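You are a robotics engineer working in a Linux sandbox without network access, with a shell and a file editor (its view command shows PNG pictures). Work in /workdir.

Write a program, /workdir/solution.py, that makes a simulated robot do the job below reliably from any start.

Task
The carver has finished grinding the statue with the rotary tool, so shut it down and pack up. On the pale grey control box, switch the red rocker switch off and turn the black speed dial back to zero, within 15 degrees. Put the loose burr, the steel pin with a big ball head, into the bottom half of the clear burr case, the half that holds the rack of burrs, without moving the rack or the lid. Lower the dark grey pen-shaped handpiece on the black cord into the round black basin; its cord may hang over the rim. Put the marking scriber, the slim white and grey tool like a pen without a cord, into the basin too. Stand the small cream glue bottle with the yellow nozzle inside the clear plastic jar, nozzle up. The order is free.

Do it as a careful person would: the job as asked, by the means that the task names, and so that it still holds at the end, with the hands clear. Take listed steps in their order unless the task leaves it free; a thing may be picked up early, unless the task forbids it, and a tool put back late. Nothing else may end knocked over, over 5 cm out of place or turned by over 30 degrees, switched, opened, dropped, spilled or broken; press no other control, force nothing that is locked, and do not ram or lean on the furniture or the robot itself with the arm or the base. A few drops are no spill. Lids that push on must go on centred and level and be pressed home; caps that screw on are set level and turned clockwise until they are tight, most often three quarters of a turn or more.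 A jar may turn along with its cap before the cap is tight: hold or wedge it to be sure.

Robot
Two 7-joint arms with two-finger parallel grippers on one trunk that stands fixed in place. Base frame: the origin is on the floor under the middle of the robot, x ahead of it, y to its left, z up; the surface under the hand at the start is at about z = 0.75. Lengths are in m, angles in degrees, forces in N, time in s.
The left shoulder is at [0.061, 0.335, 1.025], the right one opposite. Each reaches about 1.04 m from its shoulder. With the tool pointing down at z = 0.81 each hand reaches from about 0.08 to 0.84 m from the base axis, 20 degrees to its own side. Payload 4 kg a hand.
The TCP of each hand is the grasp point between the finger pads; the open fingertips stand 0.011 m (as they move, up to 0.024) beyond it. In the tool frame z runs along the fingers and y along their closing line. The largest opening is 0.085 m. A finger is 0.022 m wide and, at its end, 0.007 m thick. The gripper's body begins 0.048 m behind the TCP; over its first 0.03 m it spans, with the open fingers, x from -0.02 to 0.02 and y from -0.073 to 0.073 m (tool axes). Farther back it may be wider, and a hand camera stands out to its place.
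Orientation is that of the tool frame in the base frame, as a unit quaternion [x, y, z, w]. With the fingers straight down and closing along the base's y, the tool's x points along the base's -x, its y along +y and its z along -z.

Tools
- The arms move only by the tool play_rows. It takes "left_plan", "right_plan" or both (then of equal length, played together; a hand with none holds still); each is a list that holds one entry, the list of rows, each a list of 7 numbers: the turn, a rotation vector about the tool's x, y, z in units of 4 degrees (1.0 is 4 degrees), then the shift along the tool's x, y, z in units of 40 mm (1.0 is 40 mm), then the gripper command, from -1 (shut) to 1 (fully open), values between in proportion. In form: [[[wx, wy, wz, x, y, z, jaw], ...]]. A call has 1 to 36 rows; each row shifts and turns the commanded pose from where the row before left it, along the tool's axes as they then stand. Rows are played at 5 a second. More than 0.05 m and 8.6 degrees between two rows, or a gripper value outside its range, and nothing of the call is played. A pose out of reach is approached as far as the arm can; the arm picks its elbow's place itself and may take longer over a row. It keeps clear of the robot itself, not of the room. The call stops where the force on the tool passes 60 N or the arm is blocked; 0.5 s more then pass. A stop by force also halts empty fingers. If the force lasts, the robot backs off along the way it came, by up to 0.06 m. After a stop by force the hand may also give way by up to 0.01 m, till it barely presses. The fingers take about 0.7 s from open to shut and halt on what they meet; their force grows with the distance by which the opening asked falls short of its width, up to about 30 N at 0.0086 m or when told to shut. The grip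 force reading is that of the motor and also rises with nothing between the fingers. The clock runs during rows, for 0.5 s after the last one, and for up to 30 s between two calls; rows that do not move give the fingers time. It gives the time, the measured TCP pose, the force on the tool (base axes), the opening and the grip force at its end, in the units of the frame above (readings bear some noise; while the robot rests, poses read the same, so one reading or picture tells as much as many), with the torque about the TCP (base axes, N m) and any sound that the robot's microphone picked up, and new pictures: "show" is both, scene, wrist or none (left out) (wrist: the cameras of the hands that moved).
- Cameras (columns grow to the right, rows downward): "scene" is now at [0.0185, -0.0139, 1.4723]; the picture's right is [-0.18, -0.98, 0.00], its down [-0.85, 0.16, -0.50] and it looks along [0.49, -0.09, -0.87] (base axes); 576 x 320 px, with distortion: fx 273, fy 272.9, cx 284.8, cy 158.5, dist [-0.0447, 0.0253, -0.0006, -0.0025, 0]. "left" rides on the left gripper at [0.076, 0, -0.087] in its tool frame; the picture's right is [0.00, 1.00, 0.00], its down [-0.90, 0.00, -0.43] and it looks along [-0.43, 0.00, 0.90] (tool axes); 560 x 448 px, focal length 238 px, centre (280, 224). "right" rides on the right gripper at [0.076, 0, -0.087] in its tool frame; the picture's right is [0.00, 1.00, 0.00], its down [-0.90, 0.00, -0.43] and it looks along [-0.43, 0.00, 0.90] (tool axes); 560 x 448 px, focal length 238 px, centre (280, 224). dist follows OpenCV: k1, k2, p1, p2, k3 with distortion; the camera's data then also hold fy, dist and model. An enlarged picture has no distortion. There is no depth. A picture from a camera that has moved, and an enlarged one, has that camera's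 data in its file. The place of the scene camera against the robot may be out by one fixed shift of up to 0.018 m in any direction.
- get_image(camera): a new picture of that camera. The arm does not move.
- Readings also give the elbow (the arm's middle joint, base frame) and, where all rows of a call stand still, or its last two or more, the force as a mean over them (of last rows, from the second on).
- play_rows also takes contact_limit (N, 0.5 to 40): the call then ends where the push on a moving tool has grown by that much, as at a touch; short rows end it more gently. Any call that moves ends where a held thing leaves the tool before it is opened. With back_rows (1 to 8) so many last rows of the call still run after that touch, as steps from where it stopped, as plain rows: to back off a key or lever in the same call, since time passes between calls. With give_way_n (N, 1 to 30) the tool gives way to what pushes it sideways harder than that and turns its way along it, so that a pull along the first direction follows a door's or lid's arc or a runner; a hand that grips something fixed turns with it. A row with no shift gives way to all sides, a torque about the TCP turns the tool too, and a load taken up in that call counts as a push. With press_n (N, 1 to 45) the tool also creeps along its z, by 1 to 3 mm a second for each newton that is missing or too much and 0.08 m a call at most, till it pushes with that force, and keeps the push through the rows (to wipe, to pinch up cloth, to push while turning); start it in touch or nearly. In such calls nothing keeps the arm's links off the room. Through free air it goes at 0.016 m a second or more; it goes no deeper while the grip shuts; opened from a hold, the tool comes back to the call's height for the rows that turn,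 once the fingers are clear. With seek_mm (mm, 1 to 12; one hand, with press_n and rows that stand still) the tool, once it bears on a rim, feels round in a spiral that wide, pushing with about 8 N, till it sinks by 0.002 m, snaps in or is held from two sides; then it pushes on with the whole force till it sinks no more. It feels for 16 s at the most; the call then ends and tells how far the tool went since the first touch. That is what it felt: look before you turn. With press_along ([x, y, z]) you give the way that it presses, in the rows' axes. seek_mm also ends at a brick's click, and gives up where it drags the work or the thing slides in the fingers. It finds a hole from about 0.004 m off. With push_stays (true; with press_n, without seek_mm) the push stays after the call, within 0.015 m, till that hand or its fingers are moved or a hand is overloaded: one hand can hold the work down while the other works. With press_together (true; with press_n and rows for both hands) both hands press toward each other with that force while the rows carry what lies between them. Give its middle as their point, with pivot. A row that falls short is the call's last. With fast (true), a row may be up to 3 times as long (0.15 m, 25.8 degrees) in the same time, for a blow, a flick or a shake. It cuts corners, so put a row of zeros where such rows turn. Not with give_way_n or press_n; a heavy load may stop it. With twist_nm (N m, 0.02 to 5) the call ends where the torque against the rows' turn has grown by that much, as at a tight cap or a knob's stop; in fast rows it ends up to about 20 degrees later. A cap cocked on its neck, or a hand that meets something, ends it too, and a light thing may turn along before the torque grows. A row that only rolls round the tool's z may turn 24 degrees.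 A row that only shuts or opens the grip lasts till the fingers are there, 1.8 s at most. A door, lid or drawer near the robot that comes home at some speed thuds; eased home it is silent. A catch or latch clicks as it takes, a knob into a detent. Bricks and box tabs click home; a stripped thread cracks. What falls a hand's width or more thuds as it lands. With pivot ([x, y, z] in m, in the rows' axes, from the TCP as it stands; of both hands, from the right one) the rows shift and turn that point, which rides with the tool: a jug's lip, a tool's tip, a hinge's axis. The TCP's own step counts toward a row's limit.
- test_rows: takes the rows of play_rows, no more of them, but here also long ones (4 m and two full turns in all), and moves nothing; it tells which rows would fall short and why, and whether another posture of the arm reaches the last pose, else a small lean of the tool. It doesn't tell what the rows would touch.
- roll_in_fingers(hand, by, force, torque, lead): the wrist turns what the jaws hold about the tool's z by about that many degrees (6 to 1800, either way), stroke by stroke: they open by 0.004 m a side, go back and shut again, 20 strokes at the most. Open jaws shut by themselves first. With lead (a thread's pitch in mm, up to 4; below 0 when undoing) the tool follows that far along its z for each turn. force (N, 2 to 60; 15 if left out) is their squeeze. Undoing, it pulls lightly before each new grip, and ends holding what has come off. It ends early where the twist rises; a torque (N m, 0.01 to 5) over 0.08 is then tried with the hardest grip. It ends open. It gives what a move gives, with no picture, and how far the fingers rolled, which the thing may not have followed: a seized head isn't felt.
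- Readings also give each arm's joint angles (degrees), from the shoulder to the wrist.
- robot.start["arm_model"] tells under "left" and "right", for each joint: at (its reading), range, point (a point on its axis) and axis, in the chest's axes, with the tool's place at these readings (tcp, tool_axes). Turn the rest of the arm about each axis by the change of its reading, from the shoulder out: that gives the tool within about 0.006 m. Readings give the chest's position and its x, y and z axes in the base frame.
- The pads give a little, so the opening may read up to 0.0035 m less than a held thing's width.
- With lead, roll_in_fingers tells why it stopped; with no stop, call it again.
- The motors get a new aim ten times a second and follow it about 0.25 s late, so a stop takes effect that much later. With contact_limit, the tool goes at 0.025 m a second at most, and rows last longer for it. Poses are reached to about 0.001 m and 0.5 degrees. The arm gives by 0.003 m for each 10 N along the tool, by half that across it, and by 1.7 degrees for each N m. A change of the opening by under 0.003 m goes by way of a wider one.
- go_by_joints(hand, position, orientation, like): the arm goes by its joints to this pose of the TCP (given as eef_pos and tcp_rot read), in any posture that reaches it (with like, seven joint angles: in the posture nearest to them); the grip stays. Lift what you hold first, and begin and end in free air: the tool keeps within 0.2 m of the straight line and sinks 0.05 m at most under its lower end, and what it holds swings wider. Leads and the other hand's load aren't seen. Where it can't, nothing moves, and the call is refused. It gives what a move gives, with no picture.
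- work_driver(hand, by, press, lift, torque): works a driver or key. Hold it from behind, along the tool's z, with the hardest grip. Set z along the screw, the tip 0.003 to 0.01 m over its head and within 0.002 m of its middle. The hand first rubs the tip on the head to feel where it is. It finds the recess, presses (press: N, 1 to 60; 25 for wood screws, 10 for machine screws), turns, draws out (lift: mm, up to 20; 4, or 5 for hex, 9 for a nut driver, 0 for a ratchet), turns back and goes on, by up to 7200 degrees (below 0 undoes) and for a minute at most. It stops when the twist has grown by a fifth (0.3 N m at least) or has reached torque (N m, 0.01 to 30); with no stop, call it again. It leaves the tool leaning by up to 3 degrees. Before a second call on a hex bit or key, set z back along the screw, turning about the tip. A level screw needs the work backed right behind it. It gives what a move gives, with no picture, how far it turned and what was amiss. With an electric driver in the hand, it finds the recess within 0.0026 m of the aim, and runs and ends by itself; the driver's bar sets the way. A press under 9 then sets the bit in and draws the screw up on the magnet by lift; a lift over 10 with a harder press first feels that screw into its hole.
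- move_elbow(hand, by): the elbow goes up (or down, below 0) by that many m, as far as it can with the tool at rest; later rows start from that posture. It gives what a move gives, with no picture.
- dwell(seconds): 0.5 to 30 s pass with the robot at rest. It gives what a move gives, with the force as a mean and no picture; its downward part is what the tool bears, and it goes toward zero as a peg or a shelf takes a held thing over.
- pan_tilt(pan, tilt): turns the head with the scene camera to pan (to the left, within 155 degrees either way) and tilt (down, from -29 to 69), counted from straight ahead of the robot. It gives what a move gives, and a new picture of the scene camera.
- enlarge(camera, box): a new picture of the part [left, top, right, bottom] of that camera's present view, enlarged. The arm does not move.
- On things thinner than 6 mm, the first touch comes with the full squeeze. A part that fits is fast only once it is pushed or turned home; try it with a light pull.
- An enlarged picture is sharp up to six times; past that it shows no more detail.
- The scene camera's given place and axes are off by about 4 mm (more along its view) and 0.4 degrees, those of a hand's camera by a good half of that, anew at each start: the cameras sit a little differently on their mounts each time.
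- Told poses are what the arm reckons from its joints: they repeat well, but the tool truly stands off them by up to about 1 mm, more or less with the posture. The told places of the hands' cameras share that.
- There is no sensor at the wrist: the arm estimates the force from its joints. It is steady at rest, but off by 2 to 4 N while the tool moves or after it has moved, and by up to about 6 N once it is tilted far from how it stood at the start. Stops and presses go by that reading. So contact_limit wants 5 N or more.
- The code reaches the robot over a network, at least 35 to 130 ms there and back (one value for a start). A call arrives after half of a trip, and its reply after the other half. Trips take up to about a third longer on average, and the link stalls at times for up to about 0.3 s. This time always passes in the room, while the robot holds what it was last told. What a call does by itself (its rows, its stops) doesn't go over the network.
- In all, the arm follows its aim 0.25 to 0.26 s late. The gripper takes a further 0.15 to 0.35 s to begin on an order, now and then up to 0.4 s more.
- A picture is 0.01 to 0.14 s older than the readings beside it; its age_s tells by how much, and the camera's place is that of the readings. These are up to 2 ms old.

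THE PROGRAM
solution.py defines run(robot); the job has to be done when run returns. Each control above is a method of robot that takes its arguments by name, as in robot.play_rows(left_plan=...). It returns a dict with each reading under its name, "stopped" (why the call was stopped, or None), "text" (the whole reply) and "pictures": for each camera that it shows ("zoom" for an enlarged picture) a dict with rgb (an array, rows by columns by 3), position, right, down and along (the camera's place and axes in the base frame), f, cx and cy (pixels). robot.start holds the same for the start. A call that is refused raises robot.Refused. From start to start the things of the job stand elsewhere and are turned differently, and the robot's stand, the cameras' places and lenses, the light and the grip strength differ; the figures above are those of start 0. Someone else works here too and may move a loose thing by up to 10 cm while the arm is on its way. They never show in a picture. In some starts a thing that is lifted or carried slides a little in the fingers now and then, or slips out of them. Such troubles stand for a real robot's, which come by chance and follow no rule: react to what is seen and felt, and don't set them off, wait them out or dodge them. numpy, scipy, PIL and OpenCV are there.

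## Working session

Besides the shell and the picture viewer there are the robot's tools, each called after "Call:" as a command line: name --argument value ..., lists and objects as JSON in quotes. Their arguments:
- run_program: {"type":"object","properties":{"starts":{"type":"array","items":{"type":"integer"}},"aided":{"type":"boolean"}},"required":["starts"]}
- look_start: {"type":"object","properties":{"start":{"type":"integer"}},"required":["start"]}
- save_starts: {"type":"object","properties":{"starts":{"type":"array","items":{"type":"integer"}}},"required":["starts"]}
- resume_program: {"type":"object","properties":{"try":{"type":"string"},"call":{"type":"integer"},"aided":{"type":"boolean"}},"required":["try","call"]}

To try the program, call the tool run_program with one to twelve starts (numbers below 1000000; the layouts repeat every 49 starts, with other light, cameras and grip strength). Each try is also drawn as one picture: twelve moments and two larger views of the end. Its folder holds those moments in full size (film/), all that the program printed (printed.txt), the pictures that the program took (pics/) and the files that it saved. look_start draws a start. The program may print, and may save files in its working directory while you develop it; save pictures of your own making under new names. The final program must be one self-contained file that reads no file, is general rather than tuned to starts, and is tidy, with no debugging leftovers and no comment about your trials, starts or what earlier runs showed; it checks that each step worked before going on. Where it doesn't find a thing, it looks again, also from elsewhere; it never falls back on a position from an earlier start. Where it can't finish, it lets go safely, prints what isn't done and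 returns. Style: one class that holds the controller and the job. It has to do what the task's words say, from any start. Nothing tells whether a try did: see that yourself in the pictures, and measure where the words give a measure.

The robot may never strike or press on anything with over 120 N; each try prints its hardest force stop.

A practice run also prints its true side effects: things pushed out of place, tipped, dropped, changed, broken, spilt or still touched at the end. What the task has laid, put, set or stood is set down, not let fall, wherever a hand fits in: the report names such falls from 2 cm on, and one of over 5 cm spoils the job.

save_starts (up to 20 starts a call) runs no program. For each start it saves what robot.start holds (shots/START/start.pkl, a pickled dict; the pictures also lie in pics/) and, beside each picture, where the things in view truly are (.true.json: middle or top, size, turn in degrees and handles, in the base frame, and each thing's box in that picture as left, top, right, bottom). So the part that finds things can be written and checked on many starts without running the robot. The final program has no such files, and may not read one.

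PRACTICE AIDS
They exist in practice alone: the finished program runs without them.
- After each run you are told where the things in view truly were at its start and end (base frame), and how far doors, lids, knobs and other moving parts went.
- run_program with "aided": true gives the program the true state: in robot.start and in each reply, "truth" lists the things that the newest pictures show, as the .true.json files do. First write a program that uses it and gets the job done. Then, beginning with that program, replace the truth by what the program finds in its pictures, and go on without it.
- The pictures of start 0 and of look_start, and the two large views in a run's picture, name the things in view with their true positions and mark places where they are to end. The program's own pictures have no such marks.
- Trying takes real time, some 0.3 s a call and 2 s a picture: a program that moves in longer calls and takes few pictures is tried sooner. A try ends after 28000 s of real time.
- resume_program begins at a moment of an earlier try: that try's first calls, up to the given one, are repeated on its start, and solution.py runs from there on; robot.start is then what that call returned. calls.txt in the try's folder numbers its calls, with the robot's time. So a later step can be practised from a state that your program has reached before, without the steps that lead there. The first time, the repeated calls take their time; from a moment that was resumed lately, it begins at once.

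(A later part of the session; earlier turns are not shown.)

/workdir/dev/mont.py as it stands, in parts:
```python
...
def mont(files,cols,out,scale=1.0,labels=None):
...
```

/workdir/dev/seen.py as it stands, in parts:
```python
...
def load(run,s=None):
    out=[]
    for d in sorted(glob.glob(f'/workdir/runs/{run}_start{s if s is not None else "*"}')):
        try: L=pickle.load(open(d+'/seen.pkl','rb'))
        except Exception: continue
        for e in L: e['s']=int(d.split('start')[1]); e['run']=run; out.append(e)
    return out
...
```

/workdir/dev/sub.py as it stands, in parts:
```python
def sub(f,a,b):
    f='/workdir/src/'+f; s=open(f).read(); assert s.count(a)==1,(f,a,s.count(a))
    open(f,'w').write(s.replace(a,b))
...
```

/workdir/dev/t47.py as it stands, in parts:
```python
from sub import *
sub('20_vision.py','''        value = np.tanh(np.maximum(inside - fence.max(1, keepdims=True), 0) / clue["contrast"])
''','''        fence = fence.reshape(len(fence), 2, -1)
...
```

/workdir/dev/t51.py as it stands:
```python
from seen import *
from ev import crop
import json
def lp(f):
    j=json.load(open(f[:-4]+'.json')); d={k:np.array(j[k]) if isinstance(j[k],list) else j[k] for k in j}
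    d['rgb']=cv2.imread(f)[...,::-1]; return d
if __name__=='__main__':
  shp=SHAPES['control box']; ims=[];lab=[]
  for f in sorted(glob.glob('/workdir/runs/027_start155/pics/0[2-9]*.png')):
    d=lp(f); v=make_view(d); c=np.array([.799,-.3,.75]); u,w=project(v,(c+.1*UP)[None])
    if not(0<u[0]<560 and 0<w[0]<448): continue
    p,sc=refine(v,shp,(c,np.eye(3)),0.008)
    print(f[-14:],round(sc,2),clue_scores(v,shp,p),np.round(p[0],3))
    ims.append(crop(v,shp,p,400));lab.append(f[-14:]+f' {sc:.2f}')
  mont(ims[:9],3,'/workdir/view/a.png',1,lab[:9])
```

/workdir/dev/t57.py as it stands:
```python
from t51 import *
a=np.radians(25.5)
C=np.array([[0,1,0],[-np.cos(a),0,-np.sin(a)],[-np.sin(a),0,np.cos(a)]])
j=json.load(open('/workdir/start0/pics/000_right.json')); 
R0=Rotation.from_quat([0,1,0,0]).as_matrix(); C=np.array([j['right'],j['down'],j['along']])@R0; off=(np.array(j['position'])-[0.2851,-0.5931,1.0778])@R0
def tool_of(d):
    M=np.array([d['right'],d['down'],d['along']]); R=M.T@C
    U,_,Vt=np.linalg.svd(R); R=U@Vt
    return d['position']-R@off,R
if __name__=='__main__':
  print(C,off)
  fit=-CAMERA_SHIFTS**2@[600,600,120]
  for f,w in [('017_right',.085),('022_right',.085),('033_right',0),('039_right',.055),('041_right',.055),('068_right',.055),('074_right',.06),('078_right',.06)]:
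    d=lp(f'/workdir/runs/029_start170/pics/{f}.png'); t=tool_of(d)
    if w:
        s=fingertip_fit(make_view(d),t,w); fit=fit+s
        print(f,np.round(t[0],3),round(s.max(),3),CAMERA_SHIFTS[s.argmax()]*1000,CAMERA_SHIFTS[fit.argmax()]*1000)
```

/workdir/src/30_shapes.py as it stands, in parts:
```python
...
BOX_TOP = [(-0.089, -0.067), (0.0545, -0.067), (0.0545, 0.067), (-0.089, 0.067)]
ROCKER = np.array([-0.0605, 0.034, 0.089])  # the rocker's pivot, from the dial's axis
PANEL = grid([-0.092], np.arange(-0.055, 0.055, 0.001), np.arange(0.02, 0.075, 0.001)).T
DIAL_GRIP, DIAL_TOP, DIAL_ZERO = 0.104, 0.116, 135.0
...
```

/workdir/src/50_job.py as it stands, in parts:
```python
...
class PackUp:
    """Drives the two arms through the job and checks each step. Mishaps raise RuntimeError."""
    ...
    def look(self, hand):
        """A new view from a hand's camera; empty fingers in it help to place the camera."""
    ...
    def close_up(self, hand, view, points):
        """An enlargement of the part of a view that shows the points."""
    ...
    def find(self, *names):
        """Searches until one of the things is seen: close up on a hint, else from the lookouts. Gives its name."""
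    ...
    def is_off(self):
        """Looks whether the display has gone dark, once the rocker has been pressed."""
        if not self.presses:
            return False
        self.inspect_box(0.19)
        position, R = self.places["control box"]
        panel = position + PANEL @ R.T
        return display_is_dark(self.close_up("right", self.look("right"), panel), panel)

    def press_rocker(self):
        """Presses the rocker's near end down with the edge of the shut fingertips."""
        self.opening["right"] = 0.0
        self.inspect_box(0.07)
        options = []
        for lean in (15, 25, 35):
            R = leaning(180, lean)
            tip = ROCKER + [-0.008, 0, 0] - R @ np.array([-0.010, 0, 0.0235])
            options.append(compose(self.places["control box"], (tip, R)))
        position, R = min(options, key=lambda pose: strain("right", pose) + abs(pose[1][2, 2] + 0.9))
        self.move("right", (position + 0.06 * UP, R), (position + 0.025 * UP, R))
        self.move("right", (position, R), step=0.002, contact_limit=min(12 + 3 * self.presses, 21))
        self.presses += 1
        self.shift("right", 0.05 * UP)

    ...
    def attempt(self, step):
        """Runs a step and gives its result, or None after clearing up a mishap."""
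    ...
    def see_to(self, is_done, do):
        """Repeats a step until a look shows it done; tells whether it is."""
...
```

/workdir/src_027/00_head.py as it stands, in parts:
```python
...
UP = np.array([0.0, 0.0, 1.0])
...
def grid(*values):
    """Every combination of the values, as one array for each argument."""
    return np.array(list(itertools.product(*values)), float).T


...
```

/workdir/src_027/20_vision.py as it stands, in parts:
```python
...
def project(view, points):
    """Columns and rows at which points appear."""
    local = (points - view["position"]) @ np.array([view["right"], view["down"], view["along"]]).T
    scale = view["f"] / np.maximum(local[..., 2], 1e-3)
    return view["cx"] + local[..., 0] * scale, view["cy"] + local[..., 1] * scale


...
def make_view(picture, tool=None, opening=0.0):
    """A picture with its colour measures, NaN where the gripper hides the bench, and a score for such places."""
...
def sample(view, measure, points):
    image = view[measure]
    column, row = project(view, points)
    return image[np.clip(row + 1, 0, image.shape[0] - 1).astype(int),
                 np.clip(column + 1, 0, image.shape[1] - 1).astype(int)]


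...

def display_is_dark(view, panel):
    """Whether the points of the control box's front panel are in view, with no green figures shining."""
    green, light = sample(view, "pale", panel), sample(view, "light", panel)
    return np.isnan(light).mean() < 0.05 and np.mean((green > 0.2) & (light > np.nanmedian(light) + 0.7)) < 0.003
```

```bash
cd /workdir; grep -h -A6 ">press_rocker" runs/02[0-5]_*/log.txt | grep -v "SPOT\|get_image\|enlarge" | cut -c1-260 | head -20; grep -h -B3 ">is_off" runs/02[0-5]_*/log.txt | grep "r14" | cut -c1-260 | head; cd dev;  cat > t59.py <<'EOF'
from t57 import *
out=pickle.load(open('panels.pkl','rb'))
ims=[];lab=[]
y,z=np.meshgrid(np.arange(0.067,-0.067,-0.0005),np.arange(0.088,0.0,-0.0005))
for o in out:
    pts=o['pose'][0]+np.stack([-0.092+0*y,y,z],-1)@o['pose'][1].T
    u,v=project(o['pic'],pts)
    im=cv2.remap(np.ascontiguousarray(o['pic']['rgb'][...,::-1]),u.astype(np.float32),v.astype(np.float32),cv2.INTER_LINEAR)
    ims.append(im); lab.append(o['d'][-12:])
mont(ims[-36:],6,'/workdir/view/a.png',1,lab[-36:])
EOF
python3 t59.py
```

```text
>press_rocker [84s]
  #19 t=40.1 r8 [0.8291, -0.2893, 0.9713] y-180 l25 F[0.1, -0.2, 0.3] w0.0 g26.5 q[-5, 53, -25, 45, 26, 60, -14] 
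  #22 t=42.2 r4 [0.8297, -0.2658, 0.8885] y-180 l25 F[1.0, 0.1, -0.4] w0.0 g26.6 q[-3, 57, -24, 53, 30, 50, -21] 
  #23 t=45.4 r13 [0.8303, -0.265, 0.8703] y-180 l25 F[-1.2, -0.4, 5.6] w0.0 g24.6 q[-3, 58, -24, 54, 30, 48, -21]  heard: click
```

View /workdir/view/a.png

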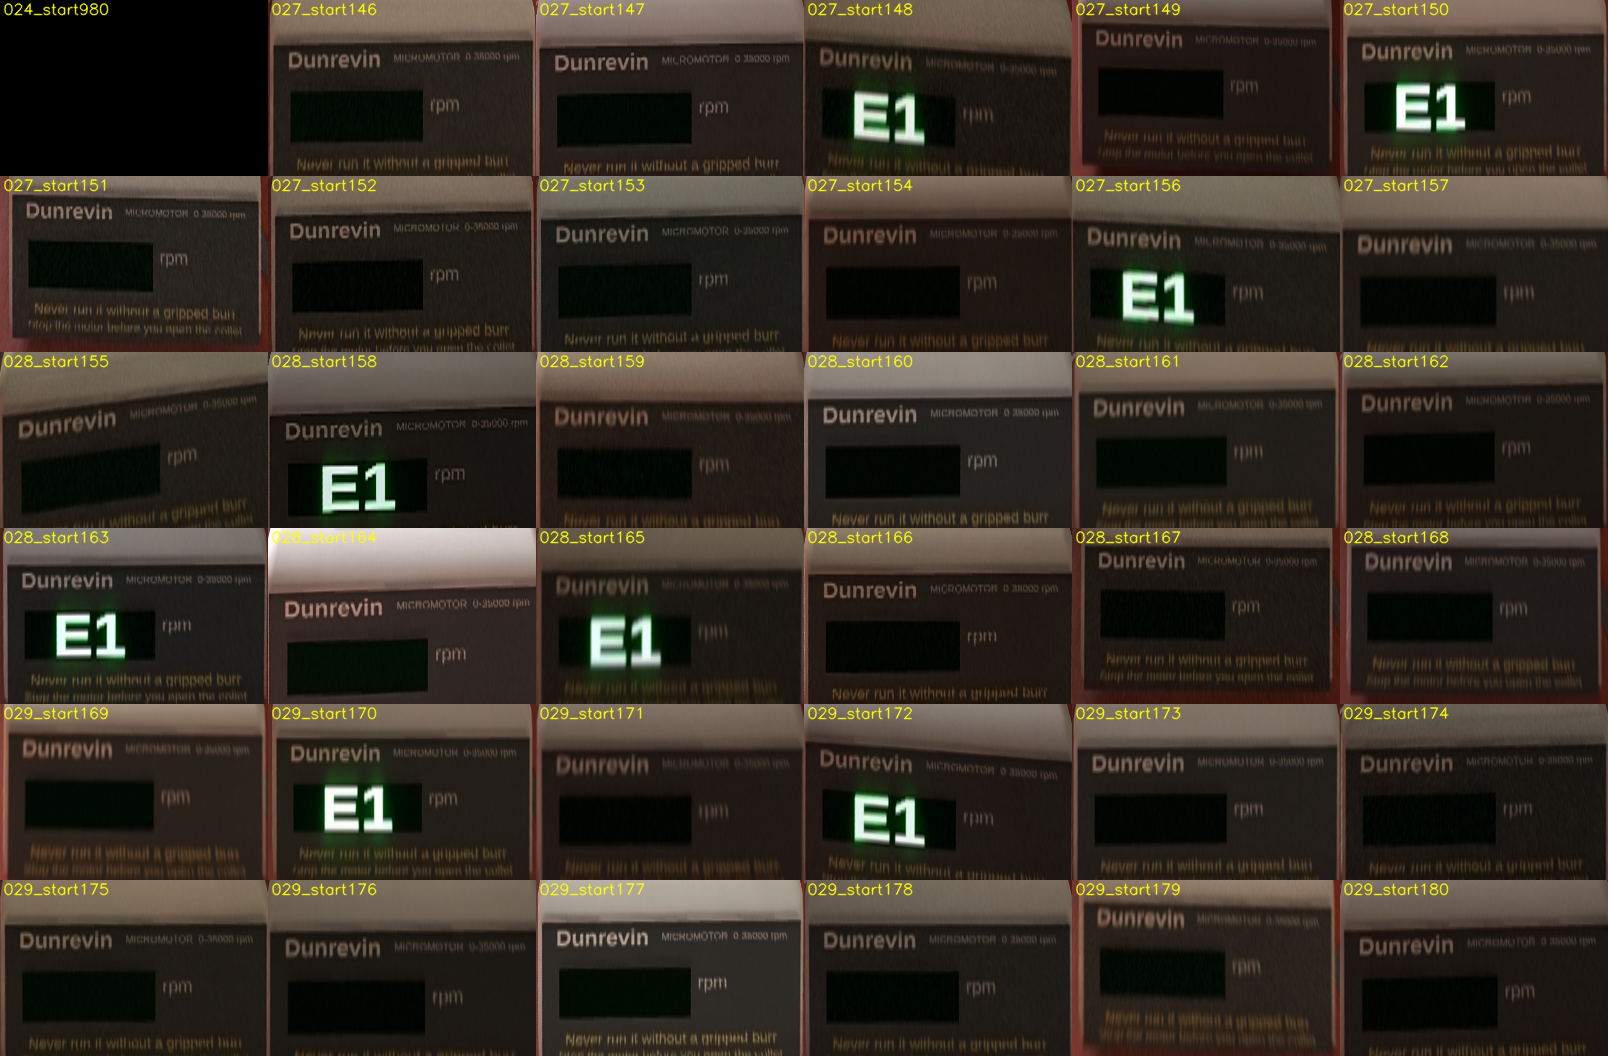

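```bash
cd /workdir/dev; export OMP_NUM_THREADS=1 OPENBLAS_NUM_THREADS=1; cat > t60.py <<'EOF'
from t57 import *
out=pickle.load(open('panels.pkl','rb'))
D=grid([-0.092],np.arange(0.0,0.05,0.001),np.arange(0.015,0.05,0.001)).T
for o in out:
    v=make_view(o['pic'],o['tool'],0.0); r=[]
    for dz in (-0.008,0,0.008):
        l=sample(v,'light',o['pose'][0]+(D+dz*UP)@o['pose'][1].T)
        r.append([round(float(np.mean(l>t))*100,1) for t in (5.3,5.6,5.9)])
    print(o['d'][-12:],r,round(float(np.isnan(l).mean()),2))
EOF
python3 t60.py
```

```text
019_start134 [[0.0, 0.0, 0.0], [0.0, 0.0, 0.0], [0.0, 0.0, 0.0]] 0.0
019_start135 [[0.0, 0.0, 0.0], [1.8, 0.0, 0.0], [1.8, 0.0, 0.0]] 0.0
019_start136 [[33.3, 26.1, 23.4], [21.1, 16.3, 15.2], [11.8, 8.8, 8.3]] 0.0
019_start137 [[0.0, 0.0, 0.0], [0.0, 0.0, 0.0], [0.5, 0.0, 0.0]] 0.0
019_start138 [[0.0, 0.0, 0.0], [0.0, 0.0, 0.0], [0.0, 0.0, 0.0]] 0.0
019_start139 [[0.0, 0.0, 0.0], [0.0, 0.0, 0.0], [0.0, 0.0, 0.0]] 0.0
019_start140 [[33.7, 32.2, 23.2], [36.3, 34.5, 24.3], [29.9, 27.4, 20.5]] 0.0
019_start141 [[0.0, 0.0, 0.0], [0.0, 0.0, 0.0], [0.2, 0.0, 0.0]] 0.0
019_start142 [[40.2, 34.6, 24.2], [36.4, 31.0, 24.0], [22.9, 20.0, 14.7]] 0.0
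019_start143 [[0.0, 0.0, 0.0], [0.0, 0.0, 0.0], [0.0, 0.0, 0.0]] 0.0
019_start144 [[0.0, 0.0, 0.0], [0.0, 0.0, 0.0], [0.2, 0.0, 0.0]] 0.0
019_start145 [[0.0, 0.0, 0.0], [0.0, 0.0, 0.0], [8.5, 3.5, 0.0]] 0.0
020_start138 [[0.0, 0.0, 0.0], [0.0, 0.0, 0.0], [0.0, 0.0, 0.0]] 0.0
024_start980 [[0.0, 0.0, 0.0], [0.0, 0.0, 0.0], [0.0, 0.0, 0.0]] 1.0
027_start146 [[0.0, 0.0, 0.0], [0.0, 0.0, 0.0], [0.9, 0.0, 0.0]] 0.0
027_start147 [[0.0, 0.0, 0.0], [0.0, 0.0, 0.0], [2.7, 0.0, 0.0]] 0.0
027_start148 [[33.6, 24.9, 20.3], [33.7, 24.9, 20.3], [22.7, 17.4, 14.2]] 0.0
027_start149 [[0.0, 0.0, 0.0], [0.0, 0.0, 0.0], [0.0, 0.0, 0.0]] 0.0
027_start150 [[27.0, 19.2, 17.9], [33.2, 23.8, 22.2], [32.1, 23.8, 22.2]] 0.0
027_start151 [[0.0, 0.0, 0.0], [0.0, 0.0, 0.0], [0.0, 0.0, 0.0]] 0.0
027_start152 [[0.0, 0.0, 0.0], [0.0, 0.0, 0.0], [0.0, 0.0, 0.0]] 0.0
027_start153 [[0.0, 0.0, 0.0], [0.0, 0.0, 0.0], [0.4, 0.0, 0.0]] 0.0
027_start154 [[0.0, 0.0, 0.0], [0.0, 0.0, 0.0], [0.0, 0.0, 0.0]] 0.0
027_start156 [[33.6, 27.9, 21.3], [33.2, 27.9, 21.3], [20.4, 17.3, 13.6]] 0.0
027_start157 [[0.0, 0.0, 0.0], [0.0, 0.0, 0.0], [0.0, 0.0, 0.0]] 0.0
028_start155 [[0.0, 0.0, 0.0], [0.0, 0.0, 0.0], [0.0, 0.0, 0.0]] 0.0
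028_start158 [[27.6, 26.4, 20.3], [16.9, 16.2, 13.7], [9.1, 8.6, 7.7]] 0.0
028_start159 [[0.0, 0.0, 0.0], [0.0, 0.0, 0.0], [0.0, 0.0, 0.0]] 0.0
028_start160 [[0.0, 0.0, 0.0], [0.0, 0.0, 0.0], [4.0, 0.0, 0.0]] 0.0
028_start161 [[0.0, 0.0, 0.0], [0.0, 0.0, 0.0], [0.0, 0.0, 0.0]] 0.0
028_start162 [[0.0, 0.0, 0.0], [0.0, 0.0, 0.0], [0.0, 0.0, 0.0]] 0.0
028_start163 [[23.3, 18.3, 15.8], [28.5, 21.9, 19.3], [28.5, 21.9, 19.3]] 0.0
028_start164 [[0.0, 0.0, 0.0], [4.7, 0.1, 0.0], [5.5, 0.1, 0.0]] 0.0
028_start165 [[34.7, 30.6, 22.9], [37.2, 32.1, 23.1], [29.5, 24.8, 18.7]] 0.0
028_start166 [[0.0, 0.0, 0.0], [0.0, 0.0, 0.0], [0.0, 0.0, 0.0]] 0.0
028_start167 [[0.0, 0.0, 0.0], [0.0, 0.0, 0.0], [0.0, 0.0, 0.0]] 0.0
028_start168 [[0.0, 0.0, 0.0], [0.0, 0.0, 0.0], [0.0, 0.0, 0.0]] 0.0
029_start169 [[0.0, 0.0, 0.0], [0.0, 0.0, 0.0], [0.0, 0.0, 0.0]] 0.0
029_start170 [[24.8, 18.9, 16.9], [32.6, 24.7, 22.3], [32.6, 24.7, 22.3]] 0.0
029_start171 [[0.0, 0.0, 0.0], [0.0, 0.0, 0.0], [0.0, 0.0, 0.0]] 0.0
029_start172 [[30.1, 24.1, 19.7], [30.2, 24.3, 19.7], [21.0, 18.1, 14.2]] 0.0
029_start173 [[0.0, 0.0, 0.0], [0.0, 0.0, 0.0], [0.7, 0.0, 0.0]] 0.0
029_start174 [[0.0, 0.0, 0.0], [0.0, 0.0, 0.0], [0.0, 0.0, 0.0]] 0.0
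029_start175 [[0.0, 0.0, 0.0], [0.0, 0.0, 0.0], [0.0, 0.0, 0.0]] 0.0
029_start176 [[0.0, 0.0, 0.0], [0.0, 0.0, 0.0], [0.0, 0.0, 0.0]] 0.0
029_start177 [[0.0, 0.0, 0.0], [0.0, 0.0, 0.0], [2.5, 1.3, 0.0]] 0.0
029_start178 [[0.0, 0.0, 0.0], [0.0, 0.0, 0.0], [0.0, 0.0, 0.0]] 0.0
029_start179 [[0.0, 0.0, 0.0], [0.0, 0.0, 0.0], [0.0, 0.0, 0.0]] 0.0
029_start180 [[0.0, 0.0, 0.0], [0.0, 0.0, 0.0], [0.0, 0.0, 0.0]] 0.0
```

```bash
cd /workdir; cp -r src src_028; cd dev; python3 - <<'EOF'
from sub import *
sub('30_shapes.py','''ROCKER = np.array([-0.0605, 0.034, 0.089])  # the rocker's pivot, from the dial's axis
PANEL = grid([-0.092], np.arange(-0.055, 0.055, 0.001), np.arange(0.02, 0.075, 0.001)).T''',
'''ROCKER_END = np.array([-0.073, 0.034, 0.089])  # a point just under the rocker's near end, from the dial's axis
DISPLAY = grid([-0.092], np.arange(0, 0.05, 0.001), np.arange(0.012, 0.05, 0.001)).T''')
sub('20_vision.py','''def display_is_dark(view, panel):
    """Whether the points of the control box's front panel are in view, with no green figures shining."""
    green, light = sample(view, "pale", panel), sample(view, "light", panel)
    return np.isnan(light).mean() < 0.05 and np.mean((green > 0.2) & (light > np.nanmedian(light) + 0.7)) < 0.003''',
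'''def display_is_dark(view, display):
    """Whether the points of the control box's display are in view, with no figures shining among them."""
    light = sample(view, "light", display)
    return np.isnan(light).mean() < 0.05 and np.mean(light > np.log(300)) < 0.04''')
sub('50_job.py','''        panel = position + PANEL @ R.T
        return display_is_dark(self.close_up("right", self.look("right"), panel), panel)''',
'''        display = position + DISPLAY @ R.T
        return display_is_dark(self.close_up("right", self.look("right"), display), display)''')
sub('50_job.py','tip = ROCKER + [-0.008, 0, 0] - R @','tip = ROCKER_END - R @')
EOF
cat only_burr.py; cat > only_box.py <<'EOF'

def _run(robot):
    s = PackUp(robot)
    s.attempt(lambda: s.find("control box"))
    s.presses = 1; lit = not s.is_off(); s.presses = 0
    a = s.see_to(s.is_off, s.press_rocker)
    b = s.see_to(s.is_at_zero, s.turn_dial)
    print("lit before", lit, "off", a, "presses", s.presses, "zero", b)
EOF
cd ..; dev/build.sh dev dev/only_box.py; grep -n "ROCKER\|PANEL" solution.py
```

```text
def _only(s):
    s.search("left", (np.array(LOOKOUTS[2][1]), leaning(180)), ["basin"])
    s.search("right", (np.array(LOOKOUTS[0][1]), leaning(180)), ["case", "burr"])
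    print("burr", s.see_to(functools.partial(s.is_stowed, "burr"), functools.partial(s.stow, "burr")))
    for hand in SHOULDER: s.attempt(functools.partial(s.park, hand))
PackUp.run = _only
1384 lines
448:ROCKER_END = np.array([-0.073, 0.034, 0.089])  # a point just under the rocker's near end, from the dial's axis
1038:            tip = ROCKER_END - R @ np.array([-0.010, 0, 0.0235])
```

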